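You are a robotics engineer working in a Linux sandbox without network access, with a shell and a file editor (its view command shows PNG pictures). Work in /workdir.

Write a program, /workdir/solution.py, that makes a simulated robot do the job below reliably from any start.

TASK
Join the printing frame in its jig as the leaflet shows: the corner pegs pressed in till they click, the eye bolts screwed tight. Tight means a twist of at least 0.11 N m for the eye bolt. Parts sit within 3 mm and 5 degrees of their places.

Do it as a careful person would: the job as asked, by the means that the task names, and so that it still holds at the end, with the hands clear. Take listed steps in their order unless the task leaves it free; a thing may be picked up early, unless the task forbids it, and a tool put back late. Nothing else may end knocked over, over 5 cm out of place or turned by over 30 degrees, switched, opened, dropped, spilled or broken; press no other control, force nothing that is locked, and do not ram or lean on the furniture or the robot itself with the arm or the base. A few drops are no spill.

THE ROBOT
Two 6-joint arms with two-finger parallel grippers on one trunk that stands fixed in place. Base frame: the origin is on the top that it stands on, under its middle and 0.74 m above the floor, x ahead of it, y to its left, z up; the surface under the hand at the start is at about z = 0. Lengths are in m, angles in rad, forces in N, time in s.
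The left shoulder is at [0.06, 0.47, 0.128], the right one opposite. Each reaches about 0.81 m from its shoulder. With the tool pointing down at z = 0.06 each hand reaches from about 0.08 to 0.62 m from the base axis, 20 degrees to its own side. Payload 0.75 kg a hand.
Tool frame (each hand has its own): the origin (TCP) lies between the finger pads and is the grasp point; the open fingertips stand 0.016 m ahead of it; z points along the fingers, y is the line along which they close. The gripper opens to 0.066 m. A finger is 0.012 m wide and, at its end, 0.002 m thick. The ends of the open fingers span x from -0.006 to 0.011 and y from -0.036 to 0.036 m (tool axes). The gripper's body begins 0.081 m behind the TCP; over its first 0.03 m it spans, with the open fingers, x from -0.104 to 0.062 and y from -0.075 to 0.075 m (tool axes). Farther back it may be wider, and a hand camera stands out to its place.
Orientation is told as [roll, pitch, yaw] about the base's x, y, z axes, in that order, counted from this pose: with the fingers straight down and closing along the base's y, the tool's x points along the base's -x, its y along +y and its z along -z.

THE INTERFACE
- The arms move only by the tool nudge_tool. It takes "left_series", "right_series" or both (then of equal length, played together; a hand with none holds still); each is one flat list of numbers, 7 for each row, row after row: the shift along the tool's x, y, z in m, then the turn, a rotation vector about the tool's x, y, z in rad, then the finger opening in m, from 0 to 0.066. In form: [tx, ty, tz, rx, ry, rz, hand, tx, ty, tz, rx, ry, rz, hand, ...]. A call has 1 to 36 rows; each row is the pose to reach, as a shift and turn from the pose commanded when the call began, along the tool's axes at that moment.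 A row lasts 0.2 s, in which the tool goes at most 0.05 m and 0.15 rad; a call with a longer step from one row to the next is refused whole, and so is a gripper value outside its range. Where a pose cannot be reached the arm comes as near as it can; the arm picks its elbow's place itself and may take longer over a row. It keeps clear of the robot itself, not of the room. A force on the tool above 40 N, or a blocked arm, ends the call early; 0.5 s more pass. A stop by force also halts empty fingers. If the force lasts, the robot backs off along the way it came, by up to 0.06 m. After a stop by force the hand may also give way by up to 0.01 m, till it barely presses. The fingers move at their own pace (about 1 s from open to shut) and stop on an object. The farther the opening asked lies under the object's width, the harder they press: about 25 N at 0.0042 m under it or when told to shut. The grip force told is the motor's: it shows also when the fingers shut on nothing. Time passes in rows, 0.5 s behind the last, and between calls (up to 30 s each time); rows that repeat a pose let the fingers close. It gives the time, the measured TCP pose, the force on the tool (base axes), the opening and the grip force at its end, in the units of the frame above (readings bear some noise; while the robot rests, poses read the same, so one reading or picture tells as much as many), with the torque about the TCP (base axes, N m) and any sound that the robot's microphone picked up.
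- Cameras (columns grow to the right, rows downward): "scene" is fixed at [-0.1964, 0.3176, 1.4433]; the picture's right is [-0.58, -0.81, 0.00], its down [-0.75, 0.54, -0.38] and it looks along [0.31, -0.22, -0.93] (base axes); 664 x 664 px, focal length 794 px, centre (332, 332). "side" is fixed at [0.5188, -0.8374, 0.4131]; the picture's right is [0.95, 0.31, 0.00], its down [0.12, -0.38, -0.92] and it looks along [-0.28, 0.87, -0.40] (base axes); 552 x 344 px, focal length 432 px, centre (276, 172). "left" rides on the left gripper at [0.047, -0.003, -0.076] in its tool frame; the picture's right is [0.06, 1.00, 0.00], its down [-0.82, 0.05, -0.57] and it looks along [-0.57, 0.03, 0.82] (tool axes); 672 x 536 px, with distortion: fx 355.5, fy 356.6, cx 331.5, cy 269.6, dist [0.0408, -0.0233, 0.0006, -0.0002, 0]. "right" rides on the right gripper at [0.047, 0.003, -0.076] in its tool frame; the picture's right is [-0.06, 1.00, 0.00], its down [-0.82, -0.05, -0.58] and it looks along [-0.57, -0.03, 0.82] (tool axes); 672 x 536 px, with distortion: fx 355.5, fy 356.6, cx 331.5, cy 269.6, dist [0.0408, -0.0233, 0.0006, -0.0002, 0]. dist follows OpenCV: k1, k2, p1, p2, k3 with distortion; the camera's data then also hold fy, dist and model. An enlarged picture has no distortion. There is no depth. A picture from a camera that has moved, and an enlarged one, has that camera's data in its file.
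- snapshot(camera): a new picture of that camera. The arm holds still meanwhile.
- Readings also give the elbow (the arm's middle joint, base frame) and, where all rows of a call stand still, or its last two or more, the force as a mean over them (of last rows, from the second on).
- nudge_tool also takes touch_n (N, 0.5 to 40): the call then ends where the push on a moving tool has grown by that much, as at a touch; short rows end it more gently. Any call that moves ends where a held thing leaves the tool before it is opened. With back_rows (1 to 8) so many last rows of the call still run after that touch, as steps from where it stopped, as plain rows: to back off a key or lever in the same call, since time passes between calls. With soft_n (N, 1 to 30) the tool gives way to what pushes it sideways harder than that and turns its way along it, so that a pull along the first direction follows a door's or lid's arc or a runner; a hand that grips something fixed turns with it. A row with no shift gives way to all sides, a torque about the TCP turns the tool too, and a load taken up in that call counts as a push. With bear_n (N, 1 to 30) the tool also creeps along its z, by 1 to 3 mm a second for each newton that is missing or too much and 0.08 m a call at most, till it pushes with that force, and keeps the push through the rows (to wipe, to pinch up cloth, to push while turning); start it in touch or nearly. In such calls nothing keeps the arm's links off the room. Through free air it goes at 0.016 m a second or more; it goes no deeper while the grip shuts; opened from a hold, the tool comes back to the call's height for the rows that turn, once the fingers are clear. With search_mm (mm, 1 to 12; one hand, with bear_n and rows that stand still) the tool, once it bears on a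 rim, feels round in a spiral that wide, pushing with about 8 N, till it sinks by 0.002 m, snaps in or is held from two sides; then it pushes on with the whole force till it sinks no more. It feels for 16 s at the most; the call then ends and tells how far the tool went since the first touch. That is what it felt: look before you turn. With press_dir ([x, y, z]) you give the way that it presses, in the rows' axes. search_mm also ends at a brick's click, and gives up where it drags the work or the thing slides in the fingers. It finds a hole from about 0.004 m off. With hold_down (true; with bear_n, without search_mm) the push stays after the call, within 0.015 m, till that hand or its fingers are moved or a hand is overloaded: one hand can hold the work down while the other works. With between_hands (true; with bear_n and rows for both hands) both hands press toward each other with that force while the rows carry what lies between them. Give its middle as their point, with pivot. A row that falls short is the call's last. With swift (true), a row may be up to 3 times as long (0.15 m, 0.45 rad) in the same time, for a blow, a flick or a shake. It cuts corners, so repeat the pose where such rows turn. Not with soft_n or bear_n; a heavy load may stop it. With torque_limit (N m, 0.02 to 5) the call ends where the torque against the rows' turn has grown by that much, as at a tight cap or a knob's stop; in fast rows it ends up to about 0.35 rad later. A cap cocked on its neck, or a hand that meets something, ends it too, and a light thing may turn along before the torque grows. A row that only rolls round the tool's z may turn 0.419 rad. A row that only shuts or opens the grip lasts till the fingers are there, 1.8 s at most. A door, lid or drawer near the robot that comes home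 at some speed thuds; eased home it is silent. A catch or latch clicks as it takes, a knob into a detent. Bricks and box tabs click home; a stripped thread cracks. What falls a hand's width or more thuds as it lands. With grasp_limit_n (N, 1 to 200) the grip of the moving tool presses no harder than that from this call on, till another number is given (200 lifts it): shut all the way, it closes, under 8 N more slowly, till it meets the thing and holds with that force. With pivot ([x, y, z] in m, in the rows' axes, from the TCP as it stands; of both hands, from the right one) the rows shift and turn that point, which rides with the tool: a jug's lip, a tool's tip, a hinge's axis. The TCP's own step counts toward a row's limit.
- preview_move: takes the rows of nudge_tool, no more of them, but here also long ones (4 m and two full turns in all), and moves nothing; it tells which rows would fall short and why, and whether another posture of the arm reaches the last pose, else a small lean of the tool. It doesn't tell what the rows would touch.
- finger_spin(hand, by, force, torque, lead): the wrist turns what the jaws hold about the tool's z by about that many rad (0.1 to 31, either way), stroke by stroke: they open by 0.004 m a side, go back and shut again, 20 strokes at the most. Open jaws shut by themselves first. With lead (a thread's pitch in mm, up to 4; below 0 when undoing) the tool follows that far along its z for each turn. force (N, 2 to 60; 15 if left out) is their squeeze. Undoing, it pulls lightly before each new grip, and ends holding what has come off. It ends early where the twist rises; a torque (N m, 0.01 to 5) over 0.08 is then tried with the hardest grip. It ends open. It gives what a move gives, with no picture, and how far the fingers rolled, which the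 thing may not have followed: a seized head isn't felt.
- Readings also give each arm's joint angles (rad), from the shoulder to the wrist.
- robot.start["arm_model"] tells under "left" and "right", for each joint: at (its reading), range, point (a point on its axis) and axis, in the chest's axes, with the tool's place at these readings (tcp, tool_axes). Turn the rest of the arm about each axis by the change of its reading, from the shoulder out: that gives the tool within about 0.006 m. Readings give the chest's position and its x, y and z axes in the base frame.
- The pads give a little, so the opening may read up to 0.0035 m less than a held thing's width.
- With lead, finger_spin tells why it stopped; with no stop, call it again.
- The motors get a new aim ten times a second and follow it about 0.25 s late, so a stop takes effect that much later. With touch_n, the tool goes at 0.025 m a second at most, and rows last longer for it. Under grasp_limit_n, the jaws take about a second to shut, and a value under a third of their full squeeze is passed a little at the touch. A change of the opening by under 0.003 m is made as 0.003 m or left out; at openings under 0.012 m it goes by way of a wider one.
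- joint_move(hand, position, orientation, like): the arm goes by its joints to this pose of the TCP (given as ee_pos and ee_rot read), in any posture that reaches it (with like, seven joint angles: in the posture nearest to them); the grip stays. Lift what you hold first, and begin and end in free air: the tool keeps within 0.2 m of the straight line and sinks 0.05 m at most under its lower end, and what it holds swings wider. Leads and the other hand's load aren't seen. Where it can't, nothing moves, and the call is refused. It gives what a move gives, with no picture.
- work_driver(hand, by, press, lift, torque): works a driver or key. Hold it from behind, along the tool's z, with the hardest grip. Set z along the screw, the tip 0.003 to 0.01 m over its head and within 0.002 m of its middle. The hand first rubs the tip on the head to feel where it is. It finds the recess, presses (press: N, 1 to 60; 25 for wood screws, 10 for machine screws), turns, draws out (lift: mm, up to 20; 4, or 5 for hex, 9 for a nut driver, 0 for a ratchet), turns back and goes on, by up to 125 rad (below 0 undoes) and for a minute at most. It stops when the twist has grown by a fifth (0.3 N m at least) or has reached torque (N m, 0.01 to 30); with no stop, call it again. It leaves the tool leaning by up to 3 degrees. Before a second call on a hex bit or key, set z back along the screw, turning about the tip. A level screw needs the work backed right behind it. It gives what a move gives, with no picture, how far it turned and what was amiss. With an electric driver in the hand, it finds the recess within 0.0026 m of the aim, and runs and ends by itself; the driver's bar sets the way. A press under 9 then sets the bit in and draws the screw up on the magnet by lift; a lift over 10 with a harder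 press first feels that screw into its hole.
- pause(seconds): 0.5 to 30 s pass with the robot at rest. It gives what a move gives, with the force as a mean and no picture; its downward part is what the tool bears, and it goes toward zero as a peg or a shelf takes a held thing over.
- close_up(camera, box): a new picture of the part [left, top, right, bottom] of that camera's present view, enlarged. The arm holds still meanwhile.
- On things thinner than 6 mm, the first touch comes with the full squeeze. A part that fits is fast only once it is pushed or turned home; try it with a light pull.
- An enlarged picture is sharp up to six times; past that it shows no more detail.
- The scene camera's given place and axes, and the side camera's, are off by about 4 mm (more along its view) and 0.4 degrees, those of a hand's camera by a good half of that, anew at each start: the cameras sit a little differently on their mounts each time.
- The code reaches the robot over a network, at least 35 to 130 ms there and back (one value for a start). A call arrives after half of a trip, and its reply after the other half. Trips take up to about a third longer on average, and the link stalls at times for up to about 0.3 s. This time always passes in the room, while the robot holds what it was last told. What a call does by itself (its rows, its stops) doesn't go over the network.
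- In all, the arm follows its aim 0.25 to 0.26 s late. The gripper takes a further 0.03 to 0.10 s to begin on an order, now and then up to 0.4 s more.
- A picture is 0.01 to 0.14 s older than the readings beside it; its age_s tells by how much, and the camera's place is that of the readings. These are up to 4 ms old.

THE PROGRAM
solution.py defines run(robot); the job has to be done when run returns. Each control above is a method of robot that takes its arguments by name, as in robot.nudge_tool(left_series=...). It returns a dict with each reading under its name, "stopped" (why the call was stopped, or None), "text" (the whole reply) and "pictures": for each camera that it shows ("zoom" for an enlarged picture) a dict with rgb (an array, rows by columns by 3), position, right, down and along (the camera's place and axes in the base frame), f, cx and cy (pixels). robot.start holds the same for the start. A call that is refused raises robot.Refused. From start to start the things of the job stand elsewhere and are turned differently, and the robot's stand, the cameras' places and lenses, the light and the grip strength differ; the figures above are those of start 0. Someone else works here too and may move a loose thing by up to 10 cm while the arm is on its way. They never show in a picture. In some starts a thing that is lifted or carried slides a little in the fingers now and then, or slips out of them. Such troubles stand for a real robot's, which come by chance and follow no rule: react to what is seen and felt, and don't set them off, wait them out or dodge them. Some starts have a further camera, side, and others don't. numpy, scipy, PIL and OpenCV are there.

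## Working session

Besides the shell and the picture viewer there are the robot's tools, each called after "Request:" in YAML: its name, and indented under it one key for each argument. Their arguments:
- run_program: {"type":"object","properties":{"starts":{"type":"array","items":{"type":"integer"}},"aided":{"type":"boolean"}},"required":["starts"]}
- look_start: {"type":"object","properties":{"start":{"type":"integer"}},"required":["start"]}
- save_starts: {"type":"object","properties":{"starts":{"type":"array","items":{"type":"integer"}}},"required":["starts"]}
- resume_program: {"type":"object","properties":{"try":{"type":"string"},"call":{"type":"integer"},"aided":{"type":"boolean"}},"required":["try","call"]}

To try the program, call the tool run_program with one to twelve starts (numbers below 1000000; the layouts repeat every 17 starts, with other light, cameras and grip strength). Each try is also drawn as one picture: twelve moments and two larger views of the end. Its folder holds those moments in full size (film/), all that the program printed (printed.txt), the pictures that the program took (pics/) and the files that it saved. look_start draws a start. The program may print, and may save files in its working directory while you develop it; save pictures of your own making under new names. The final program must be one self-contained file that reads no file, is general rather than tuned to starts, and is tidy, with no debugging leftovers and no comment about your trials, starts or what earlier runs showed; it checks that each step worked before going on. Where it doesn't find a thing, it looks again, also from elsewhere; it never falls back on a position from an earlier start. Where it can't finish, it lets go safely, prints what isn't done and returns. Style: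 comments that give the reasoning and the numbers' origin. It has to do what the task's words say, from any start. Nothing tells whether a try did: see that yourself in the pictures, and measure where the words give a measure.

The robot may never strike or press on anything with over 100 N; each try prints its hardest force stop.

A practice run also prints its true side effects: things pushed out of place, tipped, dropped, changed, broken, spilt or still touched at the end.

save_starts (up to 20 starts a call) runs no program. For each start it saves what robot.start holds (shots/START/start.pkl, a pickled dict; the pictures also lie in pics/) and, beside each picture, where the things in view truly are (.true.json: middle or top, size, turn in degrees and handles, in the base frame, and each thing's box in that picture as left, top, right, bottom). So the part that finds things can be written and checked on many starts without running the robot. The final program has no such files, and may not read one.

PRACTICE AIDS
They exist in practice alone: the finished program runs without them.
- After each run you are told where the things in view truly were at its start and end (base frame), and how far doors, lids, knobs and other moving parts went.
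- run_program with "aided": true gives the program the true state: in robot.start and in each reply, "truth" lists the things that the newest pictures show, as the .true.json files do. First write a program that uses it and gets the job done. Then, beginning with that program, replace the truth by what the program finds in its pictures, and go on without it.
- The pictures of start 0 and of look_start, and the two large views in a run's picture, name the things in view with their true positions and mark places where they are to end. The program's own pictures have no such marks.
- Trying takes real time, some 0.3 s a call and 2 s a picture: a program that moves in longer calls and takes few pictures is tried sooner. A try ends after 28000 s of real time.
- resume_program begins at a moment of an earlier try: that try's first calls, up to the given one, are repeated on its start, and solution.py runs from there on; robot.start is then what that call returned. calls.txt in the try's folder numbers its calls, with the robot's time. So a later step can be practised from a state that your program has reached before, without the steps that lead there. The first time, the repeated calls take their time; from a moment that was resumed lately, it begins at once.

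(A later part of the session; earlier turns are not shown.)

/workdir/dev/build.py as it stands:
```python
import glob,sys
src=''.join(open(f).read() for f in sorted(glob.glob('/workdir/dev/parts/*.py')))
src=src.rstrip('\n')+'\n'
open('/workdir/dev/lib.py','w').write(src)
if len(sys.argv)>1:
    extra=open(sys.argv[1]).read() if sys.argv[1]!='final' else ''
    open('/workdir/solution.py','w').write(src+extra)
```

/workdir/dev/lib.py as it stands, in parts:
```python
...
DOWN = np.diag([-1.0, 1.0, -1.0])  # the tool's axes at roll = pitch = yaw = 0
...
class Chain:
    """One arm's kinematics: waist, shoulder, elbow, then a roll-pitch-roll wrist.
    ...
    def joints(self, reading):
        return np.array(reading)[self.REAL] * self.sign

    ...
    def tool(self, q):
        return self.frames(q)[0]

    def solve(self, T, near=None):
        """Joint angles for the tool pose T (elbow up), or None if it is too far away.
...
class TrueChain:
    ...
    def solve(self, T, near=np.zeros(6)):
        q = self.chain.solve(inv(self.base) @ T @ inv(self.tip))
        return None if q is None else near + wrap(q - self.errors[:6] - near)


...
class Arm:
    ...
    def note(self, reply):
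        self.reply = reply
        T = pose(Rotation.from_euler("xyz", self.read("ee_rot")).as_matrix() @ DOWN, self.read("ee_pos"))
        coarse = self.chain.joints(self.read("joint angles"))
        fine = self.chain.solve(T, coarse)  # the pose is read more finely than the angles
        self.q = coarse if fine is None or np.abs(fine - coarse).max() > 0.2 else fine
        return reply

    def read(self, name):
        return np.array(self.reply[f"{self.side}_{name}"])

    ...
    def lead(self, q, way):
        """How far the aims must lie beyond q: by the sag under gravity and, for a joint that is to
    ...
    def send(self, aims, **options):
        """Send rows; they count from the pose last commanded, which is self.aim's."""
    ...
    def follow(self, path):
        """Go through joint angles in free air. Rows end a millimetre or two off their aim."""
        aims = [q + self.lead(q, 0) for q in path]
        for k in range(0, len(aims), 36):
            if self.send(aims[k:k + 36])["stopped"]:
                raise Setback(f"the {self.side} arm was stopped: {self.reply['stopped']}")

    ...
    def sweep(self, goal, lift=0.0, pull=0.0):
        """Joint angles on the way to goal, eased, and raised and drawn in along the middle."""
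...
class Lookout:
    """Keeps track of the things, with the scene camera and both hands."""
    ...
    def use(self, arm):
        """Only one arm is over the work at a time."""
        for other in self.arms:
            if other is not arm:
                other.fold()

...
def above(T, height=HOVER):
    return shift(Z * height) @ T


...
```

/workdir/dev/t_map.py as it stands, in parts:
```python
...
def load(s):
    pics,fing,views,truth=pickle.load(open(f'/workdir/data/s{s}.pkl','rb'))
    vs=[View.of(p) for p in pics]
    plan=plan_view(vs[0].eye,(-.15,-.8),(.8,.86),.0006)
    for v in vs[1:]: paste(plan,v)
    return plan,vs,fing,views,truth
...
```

View /tmp/a.png

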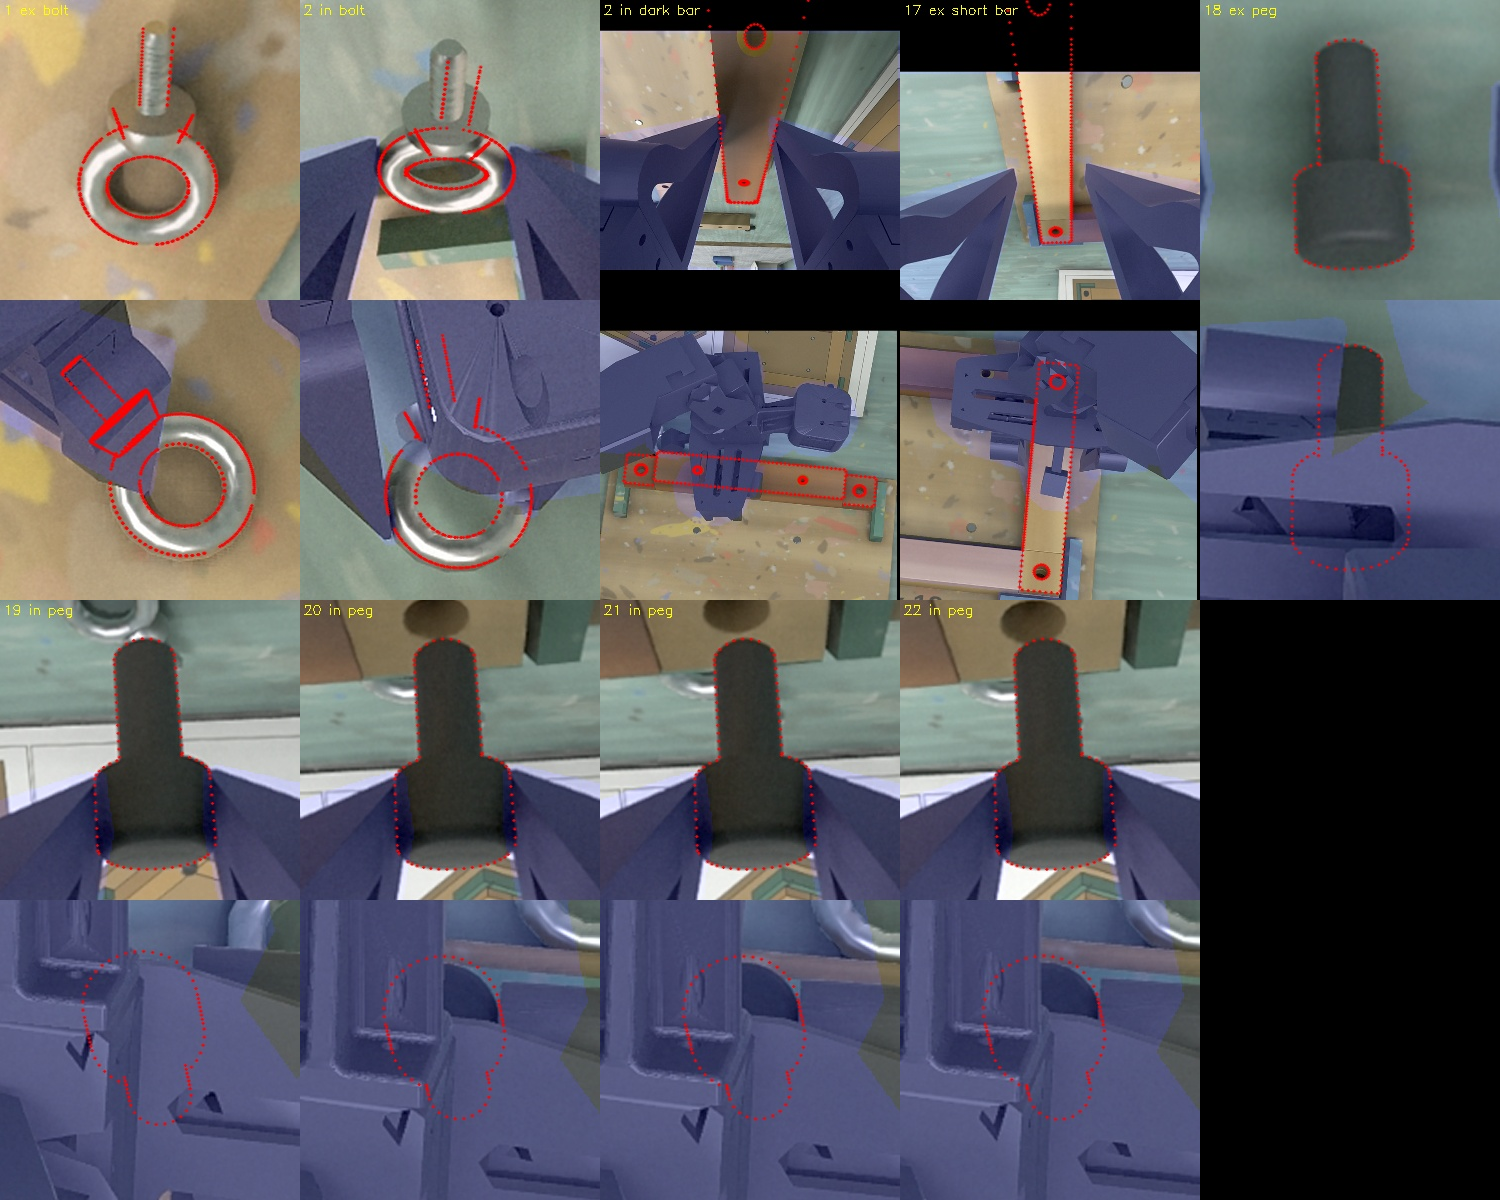

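```bash
cd /workdir/runs/020_start9; awk '/#30[0-9] step/,/#325 SET/' log.txt | cut -c1-130| sed 's/  */ /g'; awk '/#348 SEAT/,/v 28/' log.txt | cut -c1-130| sed 's/  */ /g';  awk '/#459 step/,/#476 SET/' log.txt | cut -c1-130| sed 's/  */ /g'; cd /workdir/dev; cat > t_joint.py <<'EOF'
import numpy as np,sys,glob
np.set_printoptions(suppress=True,precision=1,linewidth=170)
for f in sys.argv[1:]:
  D=np.loadtxt(glob.glob('/workdir/runs/*'+f)[0]+'/joints.txt')
  for side in(0,1):
    d=D[(D[:,0]==side)&(abs(D[:,-1])<5)];q0,a0,g,a,q,qc=[d[:,2+6*i:8+6*i]*1e3 for i in range(6)];tr=d[:,38:50]*1e3
    print(f,side,len(d),'fine-coarse',(q-qc).mean(0),(q-qc).std(0))
    print(' trim mean',tr.mean(0),'sd',tr.std(0))
    for lo,hi in((0,.8),(.8,2),(2,5),(5,15),(15,999)):
        m=(abs(g-q0)>=lo)&(abs(g-q0)<hi);w=np.sign(g-q0);n=np.maximum(m.sum(0),1)
        print('  ',lo,hi,m.sum(0),'overshoot',((q-g)*w*m).sum(0)/n,'rms',np.sqrt(((q-g)**2*m).sum(0)/n))
EOF
./py t_joint.py 020_start9
```

```text
 #302 step r z67.9 [-0.2 -0. 0.3 3.8 0.3 -0.2] F [-0.4 -3.4 0.2] w16.4 *
 #303 step r z63.9 [ 1.4 -0. 1.3 -0.6 -6.2 -2.1] F [-0.1 -1.2 0.2] w16.4 
 #304 step r z63.9 [ 0.4 0.3 -0.3 0.1 0.8 3.3] F [ 0.7 4.5 -0.8] w16.4 
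 #305 step r z61.1 [-0.6 0.4 1. 0.3 -2. 1.1] F [-1. -0.6 0.6] w16.4 *
 #306 step r z58.6 [-0.4 -0.2 0.7 -2. -0.4 6. ] F [-0.1 0.2 2.9] w16.4 *
 #307 step r z56.0 [-0.1 -0. 1.4 -3.1 -3.4 4.5] F [-0.9 -1.1 1.3] w16.4 *
 #308 step r z53.5 [-0.3 0.2 0.2 1.9 -1.5 4. ] F [-0.3 0.4 3.3] w16.4 *
 #309 step r z50.9 [-0. 0.5 2.9 6.8 0.2 -2.2] F [-0.3 -0.3 -0.5] w16.4 *
 lower left 2.9
 #309 LET_GO
 #310 grip 28.0 -> 28.4 0.0 moved [-0.1 -0.1 -0.9 -8. -1.2 4.6]
 #311 step r z60.9 [-0.4 0. -0.9 -0.5 3.6 0.4] F [ 0.5 1.6 -1.2] w28.4 *
 #312 step r z72.9 [ 0.3 0.2 -1.1 2.3 -1.4 -0.1] F [ 0. 0.7 -2.1] w28.4 *
 #313 step r z97.9 [ 0.3 0.1 -0.5 3.8 -2.3 2.4] F [ 0.1 0.1 -2. ] w28.4 *
 #313 PRESS
 #315 travel left [353.9 61.5 93. ] tilt 0.00
 #317 step l z93.0 [ 0.1 -0.5 2.2 -3.8 -3.1 -1.6] F [-2.2 3.2 -1.2] w0.1 
 innov left [ 0. -0.1 0.5 1.8 0.5 0.6]
 #319 step l z64.0 [-0.5 -0.3 1.4 -1.5 0. -0.8] F [ 0.3 -0.3 0.7] w0.1 
 #320 step l z62.5 [-0.1 -1.3 1. -6.6 -2.9 -1.3] F [ 0.8 -1.6 6.3] w0.1 *
 #321 step l z59.6 [ 0.5 -2. 3.4 -10.5 -4.7 -3.5] F [-0.4 -0.7 7.2] w0.1 *
 lower left 14.9
 TEXT#322 left joints allow a turn about the tool's z of: [3.84, -2.094] heard: snap
 #323 step l z58.0 [-0.4 0. -2.5 1.3 2.3 -0.7] F [-1.2 2.1 -0.8] w0.1 *
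 #324 step l z93.0 [ 1.3 -0.3 1. -5.1 -3.5 2.4] F [ 0. -0.2 -1.2] w0.1 
 innov left [ 0. -0.3 -0.2 1.3 1.7 0.1]
 #325 SET_PEG
 #348 SEAT
 #349 step r z66.5 [-1.7 -0.6 -0.1 -1.6 6. 8.3] F [0.3 0.5 1.5] w16.4 *
 #350 step r z62.5 [-1.4 -0.7 -0.4 -3.4 2.8 11.7] F [1. 1.4 0.8] w16.4 
 #351 step r z62.5 [-0.1 -0.6 -2.2 -2.9 5.3 -9. ] F [ 0.8 2.4 -1.4] w16.4 
 #352 step r z62.5 [-0.2 -1. -0.7 -5.1 -4.7 7.6] F [-0.8 0.1 -2. ] w16.4 
 #353 step r z62.5 [-0. 0.2 0.3 2.5 -4.9 6.5] F [ 0.6 2.9 -0.2] w16.4 
 #354 step r z60.2 [-0.5 -0.3 -0.4 -0.5 1.8 -0.4] F [ 0.1 -0.3 1.2] w16.4 *
 #355 step r z57.5 [ 0.3 0.2 1.1 3.6 -2.2 4.8] F [-0.9 -0.1 1.9] w16.4 *
 #356 step r z54.8 [ 0.2 0. 0.4 2.1 -0.7 4.9] F [-0.4 0.9 1.3] w16.4 *
 #357 step r z52.2 [-0. 0.1 1.2 4.2 -0.7 3.3] F [ 0.1 -0.6 1.7] w16.4 *
 #358 step r z49.5 [ 0.3 0.7 3.1 6.1 -0.1 2.5] F [ 0.7 -0.3 3.7] w16.4 *
 lower left 3.1
 #359 step r z67.5 [-0.2 -0.9 -3.9 -8.2 -1.7 -1. ] F [ 1.1 0.9 -2.8] w16.4 *
 innov right [ 0.2 0.1 -0.1 -0.7 0.4 0.5]
 in hand [ 0.4 -0. 0.4 -5.3 32.6 5.7] merit 1.04 0.69 n 2 v 28
 #459 step r z58.6 [0.3 0.3 1. 0.6 0.3 0.5] F [-0.2 0.2 1. ] w16.4 *
 #460 step r z56.1 [ 0.2 0. 0.7 -1.8 -0.3 -3. ] F [0.5 0.7 1.1] w16.4 *
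 #461 step r z53.6 [ 0.3 -0.3 1. -0.7 -1.1 -2.8] F [0.4 1. 1.7] w16.4 *
 #462 step r z51.1 [ 0.2 -0.1 2.5 -3. -1.8 -1.2] F [-1.8 -1.7 5. ] w16.4 *
 lower left 2.5
 #462 LET_GO
 #463 grip 28.0 -> 28.4 0.0 moved [-0.2 -0.2 -3.4 2.4 0.8 -0.9]
 #464 step r z58.2 [-0. 0.4 -0.8 2.8 -2.2 -3.2] F [ 0.1 0.8 -2.2] w28.4 *
 #465 step r z70.2 [ 0.4 -0. 0.1 0.4 -3.2 0.2] F [-0.5 -0.2 -1.6] w28.4 *
 #466 step r z95.2 [ 0.4 -0.4 0.2 2.6 -5.5 2.4] F [ 0.1 0. -2.4] w28.4 *
 #466 PRESS
 #466 travel right [ 353.2 -148.5 93. ] tilt 0.00
 #468 step r z93.0 [ 0.3 -1.1 -0.3 -7.2 -3.6 -3.5] F [2.8 2.4 0.7] w0.1 
 innov right [-0.1 -0.4 -0. 1.6 -0.3 -0.9]
 #470 step r z64.0 [ 0.2 -1. 0.5 -1.3 -1.5 -3.8] F [-0.4 1.1 0.4] w0.1 
 #471 step r z64.0 [ 0.1 0.6 -0.6 2.2 2.6 1.2] F [-2.1 -1.8 -0.7] w0.1 
 #472 step r z60.8 [ 0.4 1.6 2.2 3.8 -3.2 1.1] F [0.2 1.3 6.4] w0.1 *
 lower left 15.0
 TEXT#473 right joints allow a turn about the tool's z of: [2.269, -3.665]
 #474 step r z58.0 [ 0.4 -0.2 -1.2 -1.7 1.2 0.9] F [-2. -1.8 -0.2] w0.1 *
 #475 step r z93.0 [0.1 0.5 0.2 0.7 1.8 2.9] F [ 0.4 -0.7 -1.9] w0.1 
 innov right [-0.1 -0.3 0. 1.1 -0.1 -0.1]
 #476 SET_PEG
020_start9 0 289 fine-coarse [ 0.2  0.3  0.8 -0.2 -0.7  1.2] [0.7 1.  1.3 1.4 1.3 1.6]
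 trim mean [ 0.3 -1.8  2.  -1.8 -0.7 -0.5  0.5  1.9 -0.7  3.2 -1.5  0.4] sd [0.7 1.2 1.4 3.4 1.6 1.6 0.4 0.9 1.  1.7 1.1 1.4]
   0 0.8 [137  26  24  34  29  24] overshoot [-0.1 -0.4 -0.4 -0.1 -0.2 -0.7] rms [0.9 1.2 1.7 1.4 2.  4.8]
   0.8 2 [90 36 30 59 29 42] overshoot [0.1 0.2 0.8 2.2 1.4 0.6] rms [1.5 1.8 3.  4.5 2.8 2.8]
   2 5 [53 89 91 97 51 68] overshoot [-0.4 -0.4  0.4  0.2 -0.2  0.6] rms [2.1 2.1 3.1 2.9 3.2 4. ]
   5 15 [  8  75 111  70 102  98] overshoot [ 1.  -0.8 -1.  -0.3 -1.  -0.3] rms [3.1 2.4 3.5 4.4 3.9 4.3]
   15 999 [ 1 63 33 29 78 57] overshoot [ 0.5 -0.1 -1.5 -5.2 -2.4 -3. ] rms [0.5 2.3 3.6 8.  4.3 7.1]
020_start9 1 76 fine-coarse [-0.2  0.   0.9 -0.1 -1.2 -1.2] [0.8 1.  1.2 1.1 1.1 1.3]
 trim mean [-0.  -3.4  2.5 -0.6 -1.8  0.4  0.8  1.8  0.8  1.4 -0.2  2.2] sd [0.7 2.5 1.6 1.2 1.4 1.2 0.5 1.2 0.9 0.8 0.8 1.3]
   0 0.8 [32  7  7 17  1 12] overshoot [-0.3  0.1  0.2 -0.6  0.  -1.2] rms [0.7 1.2 2.1 1.4 6.4 2.9]
   0.8 2 [19 10  6 17 11 13] overshoot [ 0.2 -0.3  0.4  1.5  1.1  0. ] rms [1.6 1.2 2.3 3.8 2.7 2.8]
   2 5 [22 15 19 30 16 26] overshoot [-0.4 -1.5  2.5 -0.8  0.9  0.2] rms [2.7 2.9 4.1 2.9 2.6 3.6]
   5 15 [ 3 28 27 12 19 24] overshoot [-1.5 -0.3 -0.8 -2.1  1.3 -1.3] rms [2.2 2.9 3.5 3.2 3.6 3.2]
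   15 999 [ 0 16 17  0 29  1] overshoot [ 0.  -0.8 -1.3  0.  -3.1 -8.7] rms [0.  2.8 3.5 0.  4.8 8.7]
```

```bash
cd /workdir/dev; cat > t_joint2.py <<'EOF'
from lib import *
import sys,glob,pickle
np.set_printoptions(suppress=True,precision=1,linewidth=190)
D=np.loadtxt(glob.glob('/workdir/runs/*'+sys.argv[1])[0]+'/joints.txt')
d=D[D[:,0]==0];q0,a0,g,a,q,qc=[d[:,2+6*i:8+6*i]*1e3 for i in range(6)]
for i in range(int(sys.argv[2]),int(sys.argv[3])):
    print(i,' | '.join('%5.1f %5.1f %5.1f'%(a[i,j]-a0[i,j],q[i,j]-q0[i,j],a[i,j]-q[i,j]) for j in range(6)),'%4.1f'%d[i,-1])
EOF
./py t_joint2.py 020_start9 92 132
```

```text
92   3.2   0.3   0.0 |   4.0   5.6  -7.3 |  15.8   4.7  -3.8 | -14.0  -9.3  -6.1 |  -8.8  -6.1  -2.5 |  10.0  10.8  -3.1  1.0
93   0.0  -0.1   0.1 |   0.6   2.1  -8.9 |   0.5  -3.5   0.2 |  11.8   5.5   0.2 |  -0.7   0.2  -3.3 |  -3.2  -7.0   0.7  0.8
94   0.0  -0.8   0.9 | -31.1  -2.4 -37.6 |   2.4   8.7  -6.1 |  -9.9  -2.5  -7.1 |  -0.8  -6.2   2.1 |   1.4   4.5  -2.4 -1.4
95   0.0   1.1  -0.1 |  33.8   6.3 -10.0 |  -3.0  -2.4  -6.7 |  -1.6  -2.4  -6.4 |  -2.5   3.5  -3.9 |   4.7   0.4   1.9  0.2
96   0.0  -0.4   0.3 |   2.7   1.5  -8.9 |   8.6  -1.5   3.4 |   2.5   0.9  -4.7 |  -4.8  -2.5  -6.2 |   4.6   4.5   2.0  0.6
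97   0.0   1.1  -0.8 |   2.7  -0.5  -5.6 |   3.5   5.7   1.2 |  -6.1  -5.9  -4.9 |  -4.5  -2.9  -7.9 |   4.6   5.2   1.4  3.8
98  -3.2  -1.1  -2.9 | -43.4  -7.5 -41.6 | -29.2 -14.4 -13.6 |  17.8   9.8   3.1 |  24.2  15.4   1.0 | -23.3 -21.2  -0.7 -1.3
99   8.7   3.7   2.0 |  33.2   3.3  -9.7 |  -2.5  -6.2 -11.7 |  -0.1   3.9  -1.3 |   2.2   5.8  -1.6 |   0.3   2.9  -3.1 -0.3
100  -6.3  -2.2  -2.1 |   4.0   1.1  -6.8 |  16.2   5.5  -0.9 | -11.4  -1.6 -11.1 |  -7.9  -6.2  -3.3 |   7.5   3.2   1.2  0.4
101   6.5   1.3   3.1 |   0.8   1.3  -7.4 |   1.8   7.6  -6.7 |  -2.0  -8.0  -5.0 |  -1.8  -7.1   2.0 |   1.6   4.9  -2.1  0.3
102  -3.1  -0.1   0.0 |   3.4   1.8  -5.8 |  -2.4   2.2 -11.3 |   8.4   6.6  -3.1 |  -3.8  -2.5   0.7 |   4.9   1.0   1.7  1.1
103   0.0   0.3  -0.2 |   2.6   2.8  -6.0 |   8.3  -1.9  -1.1 | -10.0  -5.6  -7.5 |  -4.4   0.8  -4.5 |   4.5   5.4   0.8  2.9
104   0.0   0.9  -1.1 |   2.6  -0.4  -3.0 |   3.4   3.8  -1.5 |  -1.7  -6.4  -2.8 |  -4.4  -3.3  -5.6 |   4.5   2.7   2.5  5.0
105  -2.9  -2.4  -1.6 | -44.1  -6.8 -40.3 | -29.1 -14.7 -15.9 |  17.4  16.2  -1.6 |  24.2  16.0   2.6 | -23.8 -21.8   0.5 -1.3
106   7.9   2.6   3.2 |  -4.5  -3.9 -40.7 |  21.7   6.3   1.4 | -11.6  -4.4  -9.1 |  -4.5  -0.5  -3.2 |   7.4   6.0   1.4 -0.1
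107  -2.9   0.2   0.1 |  34.6  -0.2  -5.9 |   6.1  12.2  -4.7 |  -2.8  -8.3  -3.6 |  -7.4 -10.6   0.0 |   7.5   9.9  -1.0  1.3
108   0.0   0.4  -0.3 |   0.8   4.8  -9.9 |  -4.8  -3.2  -6.2 |   8.8   6.6  -1.4 |   0.0   2.2  -2.1 |   0.3  -1.7   1.0  0.5
109   0.0  -0.5   0.2 | -31.7  -1.6 -39.9 |   4.8   3.2  -4.6 |  -7.3  -2.2  -6.6 |  -0.2  -3.7   1.4 |  -0.2   1.6  -0.8 -1.8
110   0.0   0.8  -0.6 |  33.8   3.9 -10.0 |   6.0  -1.7   3.1 |  -3.4  -1.2  -8.7 |  -6.7   2.9  -8.2 |   7.7   2.4   4.4  0.7
111  -2.9  -0.3  -3.1 |   3.2   1.2  -8.0 |   4.2   2.9   4.4 |  -2.1  -4.1  -6.8 |  -5.3  -7.0  -6.5 |   5.5   0.5   9.4  6.1
112   2.9  -0.5   0.3 | -43.0 -16.4 -34.6 | -27.4  -1.1 -22.0 |  14.5  10.4  -2.7 |  21.8   6.6   8.7 | -22.1 -10.7  -2.0 -1.1
113  -3.7  -2.5  -1.7 |  27.1  -0.8  -6.0 |  19.9   1.1  -4.0 |  -7.2  -0.4  -8.9 |  -3.8   3.0   2.1 |   2.3  -4.7   3.9  1.6
114   5.8  -0.1   4.3 |   4.1   5.8  -7.8 |   6.1   1.3   0.7 |  -2.8  -1.3 -10.4 |  -7.2  -0.4  -4.7 |   7.3   7.9   3.4  1.7
115   0.6   0.4   4.5 |   0.5   1.1  -8.4 |   3.0   1.1   2.6 |  -2.4  -0.6 -12.2 |  -3.0  -1.3  -6.5 |   2.4   1.9   3.9  0.0
116  -2.9   0.1   1.5 |   1.9   0.8  -7.2 |   5.3   9.5  -1.6 |  -3.4  -2.8 -12.9 |  -5.9  -9.0  -3.4 |   5.0   4.9   4.0  1.7
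117   0.0   0.3   1.2 |   2.9   3.4  -7.7 |   3.9  -1.5   3.8 |  -2.0  -1.5 -13.4 |  -5.0  -0.9  -7.4 |   5.1   3.6   5.6  1.2
118   0.0   1.2   0.0 |   3.0  -0.1  -4.6 |   3.8   3.4   4.2 |  -2.0  -8.3  -7.1 |  -4.9  -4.5  -7.8 |   5.1   4.5   6.1  3.9
119  -3.3  -0.8  -2.5 | -43.8  -8.3 -40.1 | -31.8 -10.5 -17.1 |  18.0  10.0   0.9 |  26.5  13.2   5.5 | -25.6 -20.7   1.1 -1.1
120  -3.3  -2.6  -3.7 |  15.2   0.3 -23.4 |   3.5  -2.5 -13.8 |   0.9   2.3   0.9 |  -3.9   1.2   1.6 |  -1.2   1.2  -3.2 -0.2
121   0.0  -0.8  -2.9 |  19.4   1.3  -5.3 |  19.6  13.0  -7.2 |  -7.4  -1.7  -4.8 | -11.1 -10.5   0.9 |   9.9   9.2  -2.5  1.1
122   3.1   0.3  -0.1 |   1.6   5.6  -9.3 | -14.7  -9.0 -12.8 |   4.6   1.4  -1.6 |   4.6   6.1  -0.6 |  -3.2  -3.4  -2.3  0.8
123  -3.4  -0.2  -3.3 | -32.3  -2.1 -39.5 |  10.6   3.9  -6.2 |  -4.7  -3.0  -3.4 |  -1.0  -1.5  -0.1 |  -1.0  -0.6  -2.8 -1.1
124   3.2   0.1  -0.2 |  34.2   2.5  -7.7 |   3.3  -1.8  -1.0 |  -2.4   0.4  -6.1 |  -6.7  -0.6  -6.2 |   7.0   5.5  -1.2  0.4
125   0.0  -0.4   0.2 |   2.6  -0.9  -4.2 |   3.4   6.3  -3.9 |  -6.3  -0.7 -11.7 |  -4.4 -11.5   0.9 |   4.5  -0.2   3.5  0.4
126   0.0  -0.7   1.0 |   2.7   3.6  -5.2 |   3.3  -2.9   2.3 |  -1.7  -1.3 -12.1 |  -4.3  -1.5  -1.8 |   4.5  -0.9   8.8  2.5
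127  -0.0  -0.5   1.4 | -44.9 -12.8 -37.3 | -28.0  -5.3 -20.5 |  18.4   7.5  -1.2 |  25.3  15.7   7.8 | -26.0 -16.6  -0.6 -1.1
128  -5.1  -1.3  -2.9 |  39.8   7.7  -5.3 | -12.4 -13.4 -18.3 |  -4.2   0.5  -6.1 |   3.6   7.0   3.5 |  -5.2  -0.8  -5.8  0.2
129   3.5  -0.4   1.0 |   4.0   8.8 -10.1 |  15.0  -3.1  -0.2 |  -7.3  -8.8  -4.6 |  -8.7  -0.4  -4.8 |   9.0   4.9  -1.6  0.2
130   0.0  -0.5   1.6 | -31.4  -1.9 -39.6 |   2.6   5.3  -2.9 |  10.0   6.9  -1.5 |  -1.7  -6.4  -0.1 |  -1.8  -4.2   0.8 -0.8
131   3.5   2.7   2.4 |  33.3   1.8  -8.1 |   3.8   3.1  -2.1 |  -8.8  -4.6  -5.7 |  -3.3  -0.8  -2.7 |   6.9   8.6  -0.9  0.6
```

```bash
cd /workdir/dev; sed -i 's/^for i in range/if len(sys.argv)>4: q=qc;q0=np.roll(qc,1,0)\nfor i in range/' t_joint2.py; ./py t_joint2.py 020_start9 92 112 c; cat x_id.py; grep -n joint_move ../runs/020_start9/calls.txt | sed -n '150,152p' | cut -c1-400
```

```text
92   3.2   0.0   1.5 |   4.0   5.0  -7.8 |  15.8   3.0  -1.7 | -14.0  -7.0  -7.5 |  -8.8  -4.0  -3.8 |  10.0  10.0  -1.2  1.0
93   0.0   0.0   1.5 |   0.6   0.0  -7.2 |   0.5   0.0  -1.2 |  11.8   5.0  -0.8 |  -0.7  -3.0  -1.5 |  -3.2  -7.0   2.7  0.8
94   0.0   0.0   1.5 | -31.1   0.0 -38.3 |   2.4   4.0  -2.8 |  -9.9  -3.0  -7.6 |  -0.8   0.0  -2.2 |   1.4   5.0  -0.9 -1.4
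95   0.0   0.0   1.5 |  33.8   5.0  -9.5 |  -3.0   0.0  -5.9 |  -1.6  -2.0  -7.2 |  -2.5   0.0  -4.8 |   4.7  -1.0   4.8  0.2
96   0.0   0.0   1.5 |   2.7   2.0  -8.9 |   8.6   0.0   2.8 |   2.5   0.0  -4.7 |  -4.8  -2.0  -7.5 |   4.6   7.0   2.4  0.6
97   0.0   2.0  -0.5 |   2.7   0.0  -6.1 |   3.5   3.0   3.2 |  -6.1  -5.0  -5.8 |  -4.5  -5.0  -7.0 |   4.6   3.0   4.1  3.8
98  -3.2  -2.0  -1.7 | -43.4  -9.0 -40.6 | -29.2 -12.0 -14.0 |  17.8  10.0   2.0 |  24.2  15.0   2.2 | -23.3 -21.0   1.8 -1.3
99   8.7   6.0   1.1 |  33.2   0.0  -7.4 |  -2.5  -3.0 -13.5 |  -0.1   4.0  -2.1 |   2.2   4.0   0.4 |   0.3   4.0  -1.9 -0.3
100  -6.3  -4.0  -1.2 |   4.0   5.0  -8.4 |  16.2   0.0   2.7 | -11.4   0.0 -13.5 |  -7.9  -2.0  -5.5 |   7.5   0.0   5.5  0.4
101   6.5   2.0   3.2 |   0.8   0.0  -7.6 |   1.8  10.0  -5.5 |  -2.0  -9.0  -6.4 |  -1.8 -10.0   2.7 |   1.6   7.0   0.1  0.3
102  -3.1   0.0   0.1 |   3.4   2.0  -6.3 |  -2.4   0.0  -7.9 |   8.4   7.0  -5.0 |  -3.8   0.0  -1.0 |   4.9   0.0   5.0  1.1
103   0.0   0.0   0.1 |   2.6   2.0  -5.7 |   8.3   2.0  -1.5 | -10.0  -7.0  -8.0 |  -4.4   0.0  -5.4 |   4.5   7.0   2.5  2.9
104   0.0   2.0  -1.9 |   2.6   0.0  -3.0 |   3.4   2.0  -0.1 |  -1.7  -7.0  -2.7 |  -4.4  -4.0  -5.8 |   4.5   3.0   4.0  5.0
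105  -2.9  -4.0  -0.8 | -44.1  -5.0 -42.1 | -29.1 -16.0 -13.2 |  17.4  18.0  -3.3 |  24.2  18.0   0.4 | -23.8 -23.0   3.2 -1.3
106   7.9   4.0   3.1 |  -4.5  -7.0 -39.7 |  21.7   7.0   1.5 | -11.6  -4.0 -10.9 |  -4.5   0.0  -4.1 |   7.4   7.0   3.6 -0.1
107  -2.9   0.0   0.2 |  34.6   1.0  -6.1 |   6.1  10.0  -2.4 |  -2.8  -9.0  -4.7 |  -7.4  -9.0  -2.5 |   7.5  11.0   0.1  1.3
108   0.0   0.0   0.2 |   0.8   4.0  -9.3 |  -4.8   0.0  -7.2 |   8.8   7.0  -2.9 |   0.0   0.0  -2.5 |   0.3  -2.0   2.4  0.5
109   0.0   0.0   0.2 | -31.7   0.0 -40.9 |   4.8   0.0  -2.4 |  -7.3  -3.0  -7.2 |  -0.2  -2.0  -0.6 |  -0.2   2.0   0.2 -1.8
110   0.0   0.0   0.2 |  33.8   3.0 -10.1 |   6.0   0.0   3.6 |  -3.4   0.0 -10.6 |  -6.7   0.0  -7.3 |   7.7   2.0   5.9  0.7
111  -2.9   0.0  -2.7 |   3.2   0.0  -6.9 |   4.2   2.0   5.8 |  -2.1  -4.0  -8.8 |  -5.3  -5.0  -7.7 |   5.5   0.0  11.4  6.1


def run(robot):
    import pickle
    np.set_printoptions(suppress=True,precision=1,linewidth=170,floatmode='fixed')
    L=Lookout(robot)
    for a in L.arms: a.anchor()
    a=L.arms[0];L.use(a);ang=.9*a.inward
    T=upright(a.chain.shoulder*(1,1,0)+turn(Z*ang)@(.48,0,.07),ang)
    goal=a.true.solve(T);a.follow(a.sweep(goal));sag,band=a.sag(goal)
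    A=a.chain.tool(goal+sag)
    for ax in (1,0,2):
        def go(y):
            a.aim=a.chain.solve(A@shift(np.eye(3)[ax]*y),goal);a.anchor();a.send([a.aim]*2);return (gap(np.eye(4),inv(A)@a.chain.tool(a.q))[:3]-y*np.eye(3)[ax])*1e3
        y=0;way=-1
        for s in[.5,2]:
            y+=way*.01;e=[go(y)];t=a.reply['clock']
            for k in range(12): y+=way*s/1e3;e.append(go(y))
            print('step',ax,s,(a.reply['clock']-t)/12);print(np.array(e).T);way=-way
244:244 294.9 s joint_move
245:245 295.7 s joint_move
246:246 296.4 s joint_move
```

```bash
cd /workdir/dev; cat ../runs/017_start10/printed.txt | head -30; cat > t_joint3.py <<'EOF'
from lib import *
import sys,glob,pickle
np.set_printoptions(suppress=True,precision=2,linewidth=190)
st=pickle.load(open('/workdir/shots/9/start.pkl','rb'));ch=Chain(st['arm_model']['right'],np.array(st['chest position']))
D=np.loadtxt(glob.glob('/workdir/runs/*'+sys.argv[1])[0]+'/joints.txt')
d=D[D[:,0]==0];q0,a0,g,a,q,qc=[d[:,2+6*i:8+6*i] for i in range(6)]
dq=qc-np.roll(qc,1,0);E=np.full(q.shape,np.nan)
grp=np.cumsum(abs(dq).max(1)>.25)
for k in set(grp):
  for j in range(6):
    for w in(1,-1):
        m=(grp==k)&(dq[:,j]*w>.0025)&(abs(d[:,-1])<2.5)&(abs(dq).max(1)<.25)
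        if m.sum()>3: E[m,j]=(a-qc)[m,j]-np.mean((a-qc)[m,j])
  m=grp==k
  if m.sum()>25: print(k,m.sum(),'q',qc[m].mean(0),'sd',np.nanstd(E[m],0)*1e3,'+',np.array([np.mean((a-qc)[m&(dq[:,j]>.0025),j]) for j in range(6)])*1e3,'-',np.array([np.mean((a-qc)[m&(dq[:,j]<-.0025),j]) for j in range(6)])*1e3)
def corr(x,y): m=np.isfinite(x+y);return np.corrcoef(x[m],y[m])[0,1]
print(np.array([[corr(E[:,i],E[:,j]) for i in range(6)] for j in range(6)]))
R=[]
for x in a:
    T=ch.tool(x);T[:3,3]=T[:3,3].round(3);R.append(x-ch.solve(T,x))
R=np.array(R);print('round',[round(corr(R[:,j],E[:,j]),2) for j in range(6)])
print('lag1',[round(corr(np.roll(E[:,j],1),E[:,j]),2) for j in range(6)])
print('daim',np.array([[corr((a-a0)[:,i],E[:,j]) for j in range(6)] for i in range(3)]))
EOF
./py t_joint3.py 020_start9 2>/dev/null
```

```text
step 1 0.5 1.7249999999999996
[[ 5.2  5.0  4.9  4.3  4.3  4.2  3.9  3.8  3.7  3.6  3.6  3.5  3.2]
 [ 0.1  0.7  1.1  0.7  1.1  0.7  1.1  0.8  1.4  1.2  1.2  1.6  1.0]
 [17.6 17.2 16.6 16.1 15.8 15.3 14.8 14.4 14.3 14.0 13.6 13.3 12.9]]
step 1 2 1.7250000000000003
[[ 3.1  3.2  3.1  2.9  3.0  2.9  3.1  3.2  3.2  3.2  3.2  2.8  3.3]
 [-0.9 -1.2 -1.0 -1.7 -1.0 -1.5 -1.3 -0.9 -1.3 -0.7 -1.5 -1.1 -1.6]
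 [12.8 12.6 12.3 12.2 12.2 11.8 11.7 11.7 11.5 11.3 11.4 11.1 10.9]]
step 0 0.5 1.7250000000000003
[[ 4.1  4.3  4.0  4.3  3.8  4.0  4.4  3.8  4.0  4.4  3.2  3.5  3.8]
 [-0.3 -0.3 -0.2 -0.1 -0.1 -0.1 -0.1 -0.0  0.0  0.0  0.2  0.2  0.3]
 [ 7.3  7.2  7.5  7.4  7.0  7.2  7.5  7.3  7.2  7.5  7.1  7.1  7.6]]
step 0 2 1.7416666666666671
[[ 2.6  2.4  2.2  2.4  2.4  2.4  2.2  2.0  2.8  2.2  2.8  2.1  1.6]
 [-0.2  0.1 -0.1  0.1 -0.1 -0.1 -0.2 -0.3 -0.2 -0.2 -0.4 -0.3 -0.2]
 [17.8 16.8 16.9 16.8 16.5 17.2 16.2 16.3 16.5 15.8 15.7 16.1 15.6]]
step 2 0.5 1.7250000000000003
[[ 3.7  3.7  3.5  3.3  3.6  3.4  3.6  3.5  3.3  3.6  3.4  3.3  3.3]
 [-0.4 -0.1 -0.1 -0.0 -0.1 -0.1  0.1  0.1  0.1 -0.1  0.0  0.0  0.1]
 [ 7.2  7.5  7.9  8.3  8.7  9.1  9.4  9.7 10.0 10.4 10.6 10.3 10.6]]
step 2 2 1.749999999999999
[[ 0.8  0.9  1.2  1.4  1.5  1.5  1.2  1.3  1.4  1.6  1.5  1.7  1.0]
 [ 0.0  0.0  0.1  0.3  0.1 -0.2 -0.1 -0.1  0.0  0.1  0.1  0.1  0.0]
 [ 3.0  2.9  2.7  2.8  3.6  2.9  2.7  2.7  3.5  3.5  3.0  3.7  2.8]]
10 61 q [ 1.27  0.8   1.   -0.77  1.21  1.41] sd [0.74 1.89 3.02 2.67 3.02 3.13] + [ 2.16 -7.97 -2.35 -2.19  1.79  3.35] - [ -1.24 -39.29 -13.94  -8.27  -2.94   1.17]
12 28 q [ 1.05  0.5   1.6   1.01  0.87 -1.79] sd [ nan 1.   2.05 4.84 3.33 5.  ] + [ 1.94 -5.95 -0.82 10.56  1.33  3.6 ] - [ -3.63 -34.91 -13.67   1.99  -1.98  -4.7 ]
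14 47 q [ 1.11  0.49  1.55 -0.71  1.44  2.02] sd [ nan 1.07 2.09 2.12 2.33 2.35] + [ 2.   -5.69  0.77 -0.02  3.4   5.1 ] - [ -1.18 -30.92 -12.72  -5.95  -3.34   1.19]
17 41 q [ 1.47  0.42  1.74 -0.64  1.61  2.34] sd [ nan 1.06 2.63 1.71 1.73 1.68] + [ 3.01 -3.24  0.48 -2.05  3.5   3.15] - [ -0.7  -29.48 -10.57  -5.68  -0.76  -0.39]
[[ 1.     nan  0.99 -0.15  1.    0.44]
 [  nan  1.   -0.36  0.05  0.33 -0.  ]
 [ 0.99 -0.36  1.   -0.36 -0.84  0.21]
 [-0.15  0.05 -0.36  1.    0.31 -0.78]
 [ 1.    0.33 -0.84  0.31  1.   -0.06]
 [ 0.44 -0.    0.21 -0.78 -0.06  1.  ]]
round [np.float64(-0.8), np.float64(-0.14), np.float64(-0.15), np.float64(0.17), np.float64(-0.14), np.float64(0.1)]
lag1 [np.float64(nan), np.float64(0.39), np.float64(0.16), np.float64(0.09), np.float64(-0.03), np.float64(0.27)]
daim [[-0.24 -0.01  0.19 -0.13 -0.11 -0.04]
 [-0.36  0.17  0.13 -0.1  -0.18 -0.03]
 [ 0.    0.24  0.21 -0.18 -0.16  0.1 ]]
```

```bash
cd /workdir/runs; for r in 015_start10 016_start10 016_start8; do echo == $r; cut -d' ' -f4 $r/calls.txt | sort | uniq -c | tr '\n' ' '; echo; head -17 $r/printed.txt | cut -c1-150; done
```

```text
== 015_start10
      2 joint_move      33 nudge_tool 
A 0 [ 4.9  0.1  9.7  2.9 17.8 -3.0] ja-aim [  1.0  -0.4  33.4  -3.0 -13.8  -0.0] [-2.6  2.9  0.2]
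A 1 [ 2.6  0.9  9.2  3.0 16.8 -1.1] ja-aim [ 4.0  6.6 18.4 -3.0 -8.8  2.0] [-1.2  4.2  0.1]
A 2 [ 3.9  0.9  6.4  2.0 18.8 -1.2] ja-aim [ 3.0  2.6 16.4 -2.0  0.2  3.0] [-3.6  2.6 -0.9]
A 3 [ 1.1  1.2  8.4  0.1 16.8  0.8] ja-aim [ 2.0 13.6  3.4  0.0 -0.8  2.0] [-2.6  3.3 -0.8]
A 4 [ 3.8 -0.3  8.7  4.0 19.8 -6.3] ja-aim [ 2.0  3.6 20.4 -4.0 -4.8 -4.0] [-2.1  2.2  0.3]
A 5 [ 4.6 -2.0  7.2  2.1 21.8 -3.4] ja-aim [-2.0  1.6 22.4 -2.0 -0.8 -5.0] [-2.8  2.9  0.1]
A 6 [ 3.6 -0.1  7.0  3.1 14.8 -3.5] ja-aim [ 2.0  1.6 20.4 -3.0 -5.8 -1.0] [-2.8  3.3 -1.2]
A 7 [ 1.8 -0.2  6.6  2.1 22.7 -1.5] ja-aim [ 1.0 14.6 -4.6 -2.0 13.2  0.0] [-3.1  3.0 -1.4]
A 8 [ 7.2 -1.7  6.3  4.1 21.7 -4.6] ja-aim [ 0.0 -8.4 38.4 -5.0 -5.8 -5.0] [-3.3  3.0 -0.6]
A 9 [ 2.6 -1.4  5.4  2.1 22.7 -1.6] ja-aim [-1.0 11.6 -0.6 -2.0 14.2 -2.0] [-2.6  4.4 -1.4]
A 10 [ 0.8 -0.4  4.6  1.2 16.7 -1.7] ja-aim [ 0.0 13.6 -8.6 -1.0 13.2 -1.0] [-2.9  3.2 -1.0]
A 11 [ 2.4  2.1  7.7  3.1 16.7 -3.8] ja-aim [ 6.0  7.6 11.4 -2.0 -1.8  3.0] [-1.9  3.9 -1.0]
A 12 [ 2.3 -0.9  8.5  5.2 21.6 -1.8] ja-aim [ 1.0 13.6  3.4 -5.0  4.2  0.0] [-3.5  3.2 -0.3]
A 13 [ 4.6  1.3  7.6  4.2 22.6 -1.9] ja-aim [ 6.0  3.6 20.4 -4.0  0.2  4.0] [-3.5  3.6 -1.9]
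A 14 [ 5.3  2.0  8.3  2.2 20.6 -3.9] ja-aim [ 5.0 -0.4 30.4 -2.0 -6.8  3.0] [-3.2  3.3 -0.3]
A 15 [ 6.2 -0.7  6.1  3.2 19.6 -2.0] ja-aim [ 0.0 -7.4 34.4 -3.0 -5.8 -3.0] [-3.7  3.3 -1.3]
A 16 [ 5.3 -0.4  6.2  2.2 22.6 -5.0] ja-aim [ 1.0  0.6 19.4 -2.0  2.2 -4.0] [-0.9  0.9  0.5]
== 016_start10
      2 joint_move     131 nudge_tool 
step 0.2 2 [ 0.5  0.3  0.1 -0.0 -0.4 -0.7 -0.9 -0.7 -1.0 -1.2 -1.5 -1.6 -1.7]
step 0.5 2 [ 0.3 -0.2 -0.8 -1.2 -1.6 -1.4 -1.5 -1.5 -1.4 -1.2 -1.7 -0.7 -0.8]
step 1 2 [-1.2 -2.2 -1.6 -1.5 -1.0 -0.4 -1.4 -1.2 -1.9 -1.5 -2.4 -0.8 -1.7]
step 2 2 [-0.8 -1.1 -0.7 -1.2 -0.6 -0.7 -1.2 -1.8 -1.1 -1.1 -1.1 -0.4 -0.8]
step 2 6 [-0.2 -0.6 -1.2 -0.5 -1.4 -1.1 -0.4 -0.7 -1.1 -0.3 -0.8 -0.6 -0.1]
step 4 2 [-1.6 -2.3 -1.4 -1.9 -0.9 -1.2 -1.3 -1.5 -0.2 -1.1 -1.1 -0.6 -1.6]
step 4 2 [-1.0 -1.1 -0.4 -0.6 -0.9 -0.7 -0.8 -1.1 -1.7 -1.4 -1.3 -1.3 -1.1]
step 8 2 [-0.9 -0.3 -0.3 -1.2 -1.0 -0.9 -1.4 -2.0 -1.8 -0.2 -0.2 -2.1 -0.7]
zero [-0.3 -0.3 -0.2 -0.2]
zero [0.1 0.2 0.1 0.2]
zero [-0.4 -0.4 -0.5 -0.4]
zero [0.1 0.1 0.1 0.1]
zero [1.1 1.1 1.1 1.1]
zero [0.1 0.1 0.1 0.2]
== 016_start8
      2 joint_move     131 nudge_tool 
step 0.2 2 [-1.2 -1.6 -1.2 -1.3 -1.6 -1.5 -1.8 -1.1 -1.3 -1.5 -1.7 -1.8 -2.0]
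step 0.5 2 [-0.7 -1.2 -1.3 -1.0 -0.8 -0.4 -0.9 -0.7 -0.4 -0.9 -0.9 -1.4 -1.9]
step 1 2 [ 0.5 -0.3 -1.1 -1.0 -1.8 -1.4 -1.3 -1.3 -1.0 -1.0 -0.9 -1.8 -1.4]
step 2 2 [-1.1 -0.1 -1.2 -1.1 -0.8 -1.0 -1.2 -1.4 -2.1 -2.3 -1.7 -1.7 -1.5]
step 2 6 [-0.3 -1.4 -0.9 -1.2 -0.7 -1.0 -1.2 -0.6 -1.2 -1.1 -0.6 -1.2 -0.7]
step 4 2 [ 0.2 -0.6 -1.2 -0.7 -0.7 -1.6 -1.6 -1.8 -1.6 -1.5 -0.8 -0.9 -0.6]
step 4 2 [-1.1 -1.1 -1.2 -1.4 -0.3 -0.6 -1.1 -0.5  0.1 -0.7 -0.7  0.5 -1.1]
step 8 2 [-1.9 -2.0 -1.7 -0.8 -1.1 -1.6 -0.2  0.1  0.2 -0.8 -0.6  0.2 -1.5]
zero [-0.6 -0.7 -0.6 -0.6]
zero [-1.1 -1.0 -1.1 -1.0]
zero [-0.4 -0.4 -0.5 -0.4]
zero [1.0 1.0 0.9 1.0]
zero [0.1 0.1 0.1 0.1]
zero [0.7 0.7 0.7 0.7]
```

```bash
cd /workdir/dev; cat > x_id.py <<'EOF'


def run(robot):
    np.set_printoptions(suppress=True,precision=1,linewidth=170,floatmode='fixed')
    L=Lookout(robot)
    a=L.arms[1];L.use(a)
    goal=np.array([1.27,0.6,1.,-.77,1.21,1.41]);a.follow(a.sweep(goal))
    A=a.chain.tool(goal+a.lead(goal,0))
    def jm(tool,like=True):
        aim=a.chain.solve(tool,goal);k=dict(like=np.insert(aim*a.chain.sign,2,0).tolist()) if like else {}
        a.note(robot.joint_move(hand=a.side,position=tool[:3,3].tolist(),orientation=Rotation.from_matrix(tool[:3,:3]@DOWN).as_euler("xyz").tolist(),**k));a.aim=aim
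    def err(): return (a.aim-a.chain.joints(a.read('joint angles')))*1e3
    for mode in('like','like','nolike','zero','pause'):
        jm(above(A,.02));jm(A);e=[];f=[]
        for k in range(1,11):
            jm(above(A,-.003*k),mode!='nolike');e.append(err())
            if mode=='zero': a.send([a.aim]);f.append(err())
            if mode=='pause': a.note(robot.pause(seconds=.7));f.append(err())
        print(mode,np.std(e,0));print(np.array(e).T[[2,3]])
        if f: print(' after',np.std(f,0));print(np.array(f).T[[2,3]])
EOF
./py build.py x_id.py
```

```text
(no output)
```

Request:
run_program:
  starts: [9]
  aided: true

```text
start 9: the program ran to its end; ended at 79 s after 85 calls; force stops 0; side effects: none; picture: runs/021_start9/film.png
truly, at the start (base frame, m): pale long bar middle [0.118, 0.153, 0.012], turned -6.0 degrees; dark long bar middle [0.307, 0.26, 0.012], turned 0.0 degrees; short bar middle [0.508, -0.348, 0.012], turned 36.0 degrees; short bar middle [0.221, -0.297, 0.012], turned 169.0 degrees; corner peg middle [0.118, -0.206, 0.008], turned -72.0 degrees; corner peg middle [0.159, -0.35, 0.008], turned -136.0 degrees; corner peg middle [0.359, -0.28, 0.008], turned 0.0 degrees; corner peg middle [0.392, -0.504, 0.008], turned -31.0 degrees; eye bolt middle [0.173, 0.364, 0.007], turned -78.0 degrees; eye bolt middle [0.423, 0.048, 0.007], turned -52.0 degrees; frame leaflet middle [0.576, 0.049, 0.133], turned -94.0 degrees; peg holder middle [0.285, -0.42, 0.015], turned -90.0 degrees; eye bolt holder middle [0.285, 0.32, 0.012], turned -90.0 degrees
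truly, at the end (base frame, m): pale long bar middle [0.118, 0.153, 0.012], turned -6.0 degrees; dark long bar middle [0.307, 0.26, 0.012], turned 0.0 degrees; short bar middle [0.508, -0.348, 0.012], turned 36.0 degrees; short bar middle [0.221, -0.297, 0.012], turned 169.0 degrees; corner peg middle [0.118, -0.206, 0.008], turned -72.0 degrees; corner peg middle [0.159, -0.35, 0.008], turned -136.0 degrees; corner peg middle [0.359, -0.28, 0.008], turned 0.0 degrees; corner peg middle [0.392, -0.504, 0.008], turned -31.0 degrees; eye bolt middle [0.173, 0.364, 0.007], turned -78.0 degrees; eye bolt middle [0.423, 0.048, 0.007], turned -52.0 degrees; frame leaflet middle [0.576, 0.049, 0.133], turned -94.0 degrees; eye bolt holder middle [0.285, 0.32, 0.012], turned -90.0 degrees
like [0.0 0.9 2.0 0.7 1.0 0.8]
[[  6.4   7.1   4.5   2.7   3.8   1.6   7.2   1.6   5.9   5.9]
 [-11.6 -12.3 -12.1 -10.8 -12.6 -11.5 -12.3 -12.2 -13.2 -13.2]]
like [0.0 1.9 3.1 0.8 1.5 1.2]
[[  2.4   7.1   7.5   8.7   8.8   7.6   5.2   4.6   0.9  -0.1]
 [-11.6 -11.3 -12.1 -10.8 -12.6 -13.5 -12.3 -12.2 -11.2 -13.2]]
nolike [0.0 2.0 2.3 0.5 0.7 0.8]
[[  8.4   4.1   6.5   8.7   3.8   7.6   7.2   4.6   2.9   1.9]
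 [-11.6 -12.3 -12.1 -12.8 -12.6 -13.5 -12.3 -12.2 -13.2 -13.2]]
zero [0.0 2.0 2.6 0.7 1.0 0.7]
[[  8.4   2.1   7.5   8.7   3.8   7.6   7.2   4.6   2.9   1.9]
 [-11.6 -11.3 -12.1 -12.8 -12.6 -13.5 -12.3 -12.2 -13.2 -13.2]]
 after [0.0 2.0 2.3 0.7 1.4 0.8]
[[  4.4   2.1   6.5   8.7   3.8   7.6   7.2   3.6   2.9   1.9]
 [-11.6 -11.3 -12.1 -12.8 -12.6 -13.5 -12.3 -12.2 -13.2 -13.2]]
pause [0.0 2.0 2.4 0.6 0.9 0.6]
[[  6.4   4.1   7.5   8.7  -0.2   3.6   3.2   3.6   2.9   3.9]
 [-11.6 -12.3 -12.1 -12.8 -12.6 -11.5 -12.3 -12.2 -13.2 -13.2]]
 after [0.0 2.0 2.3 0.7 0.9 0.6]
[[  6.4   4.1   7.5   6.7  -0.2   1.6   3.2   3.6   2.9   3.9]
 [-11.6 -12.3 -12.1 -10.8 -12.6 -11.5 -12.3 -12.2 -13.2 -13.2]]
```

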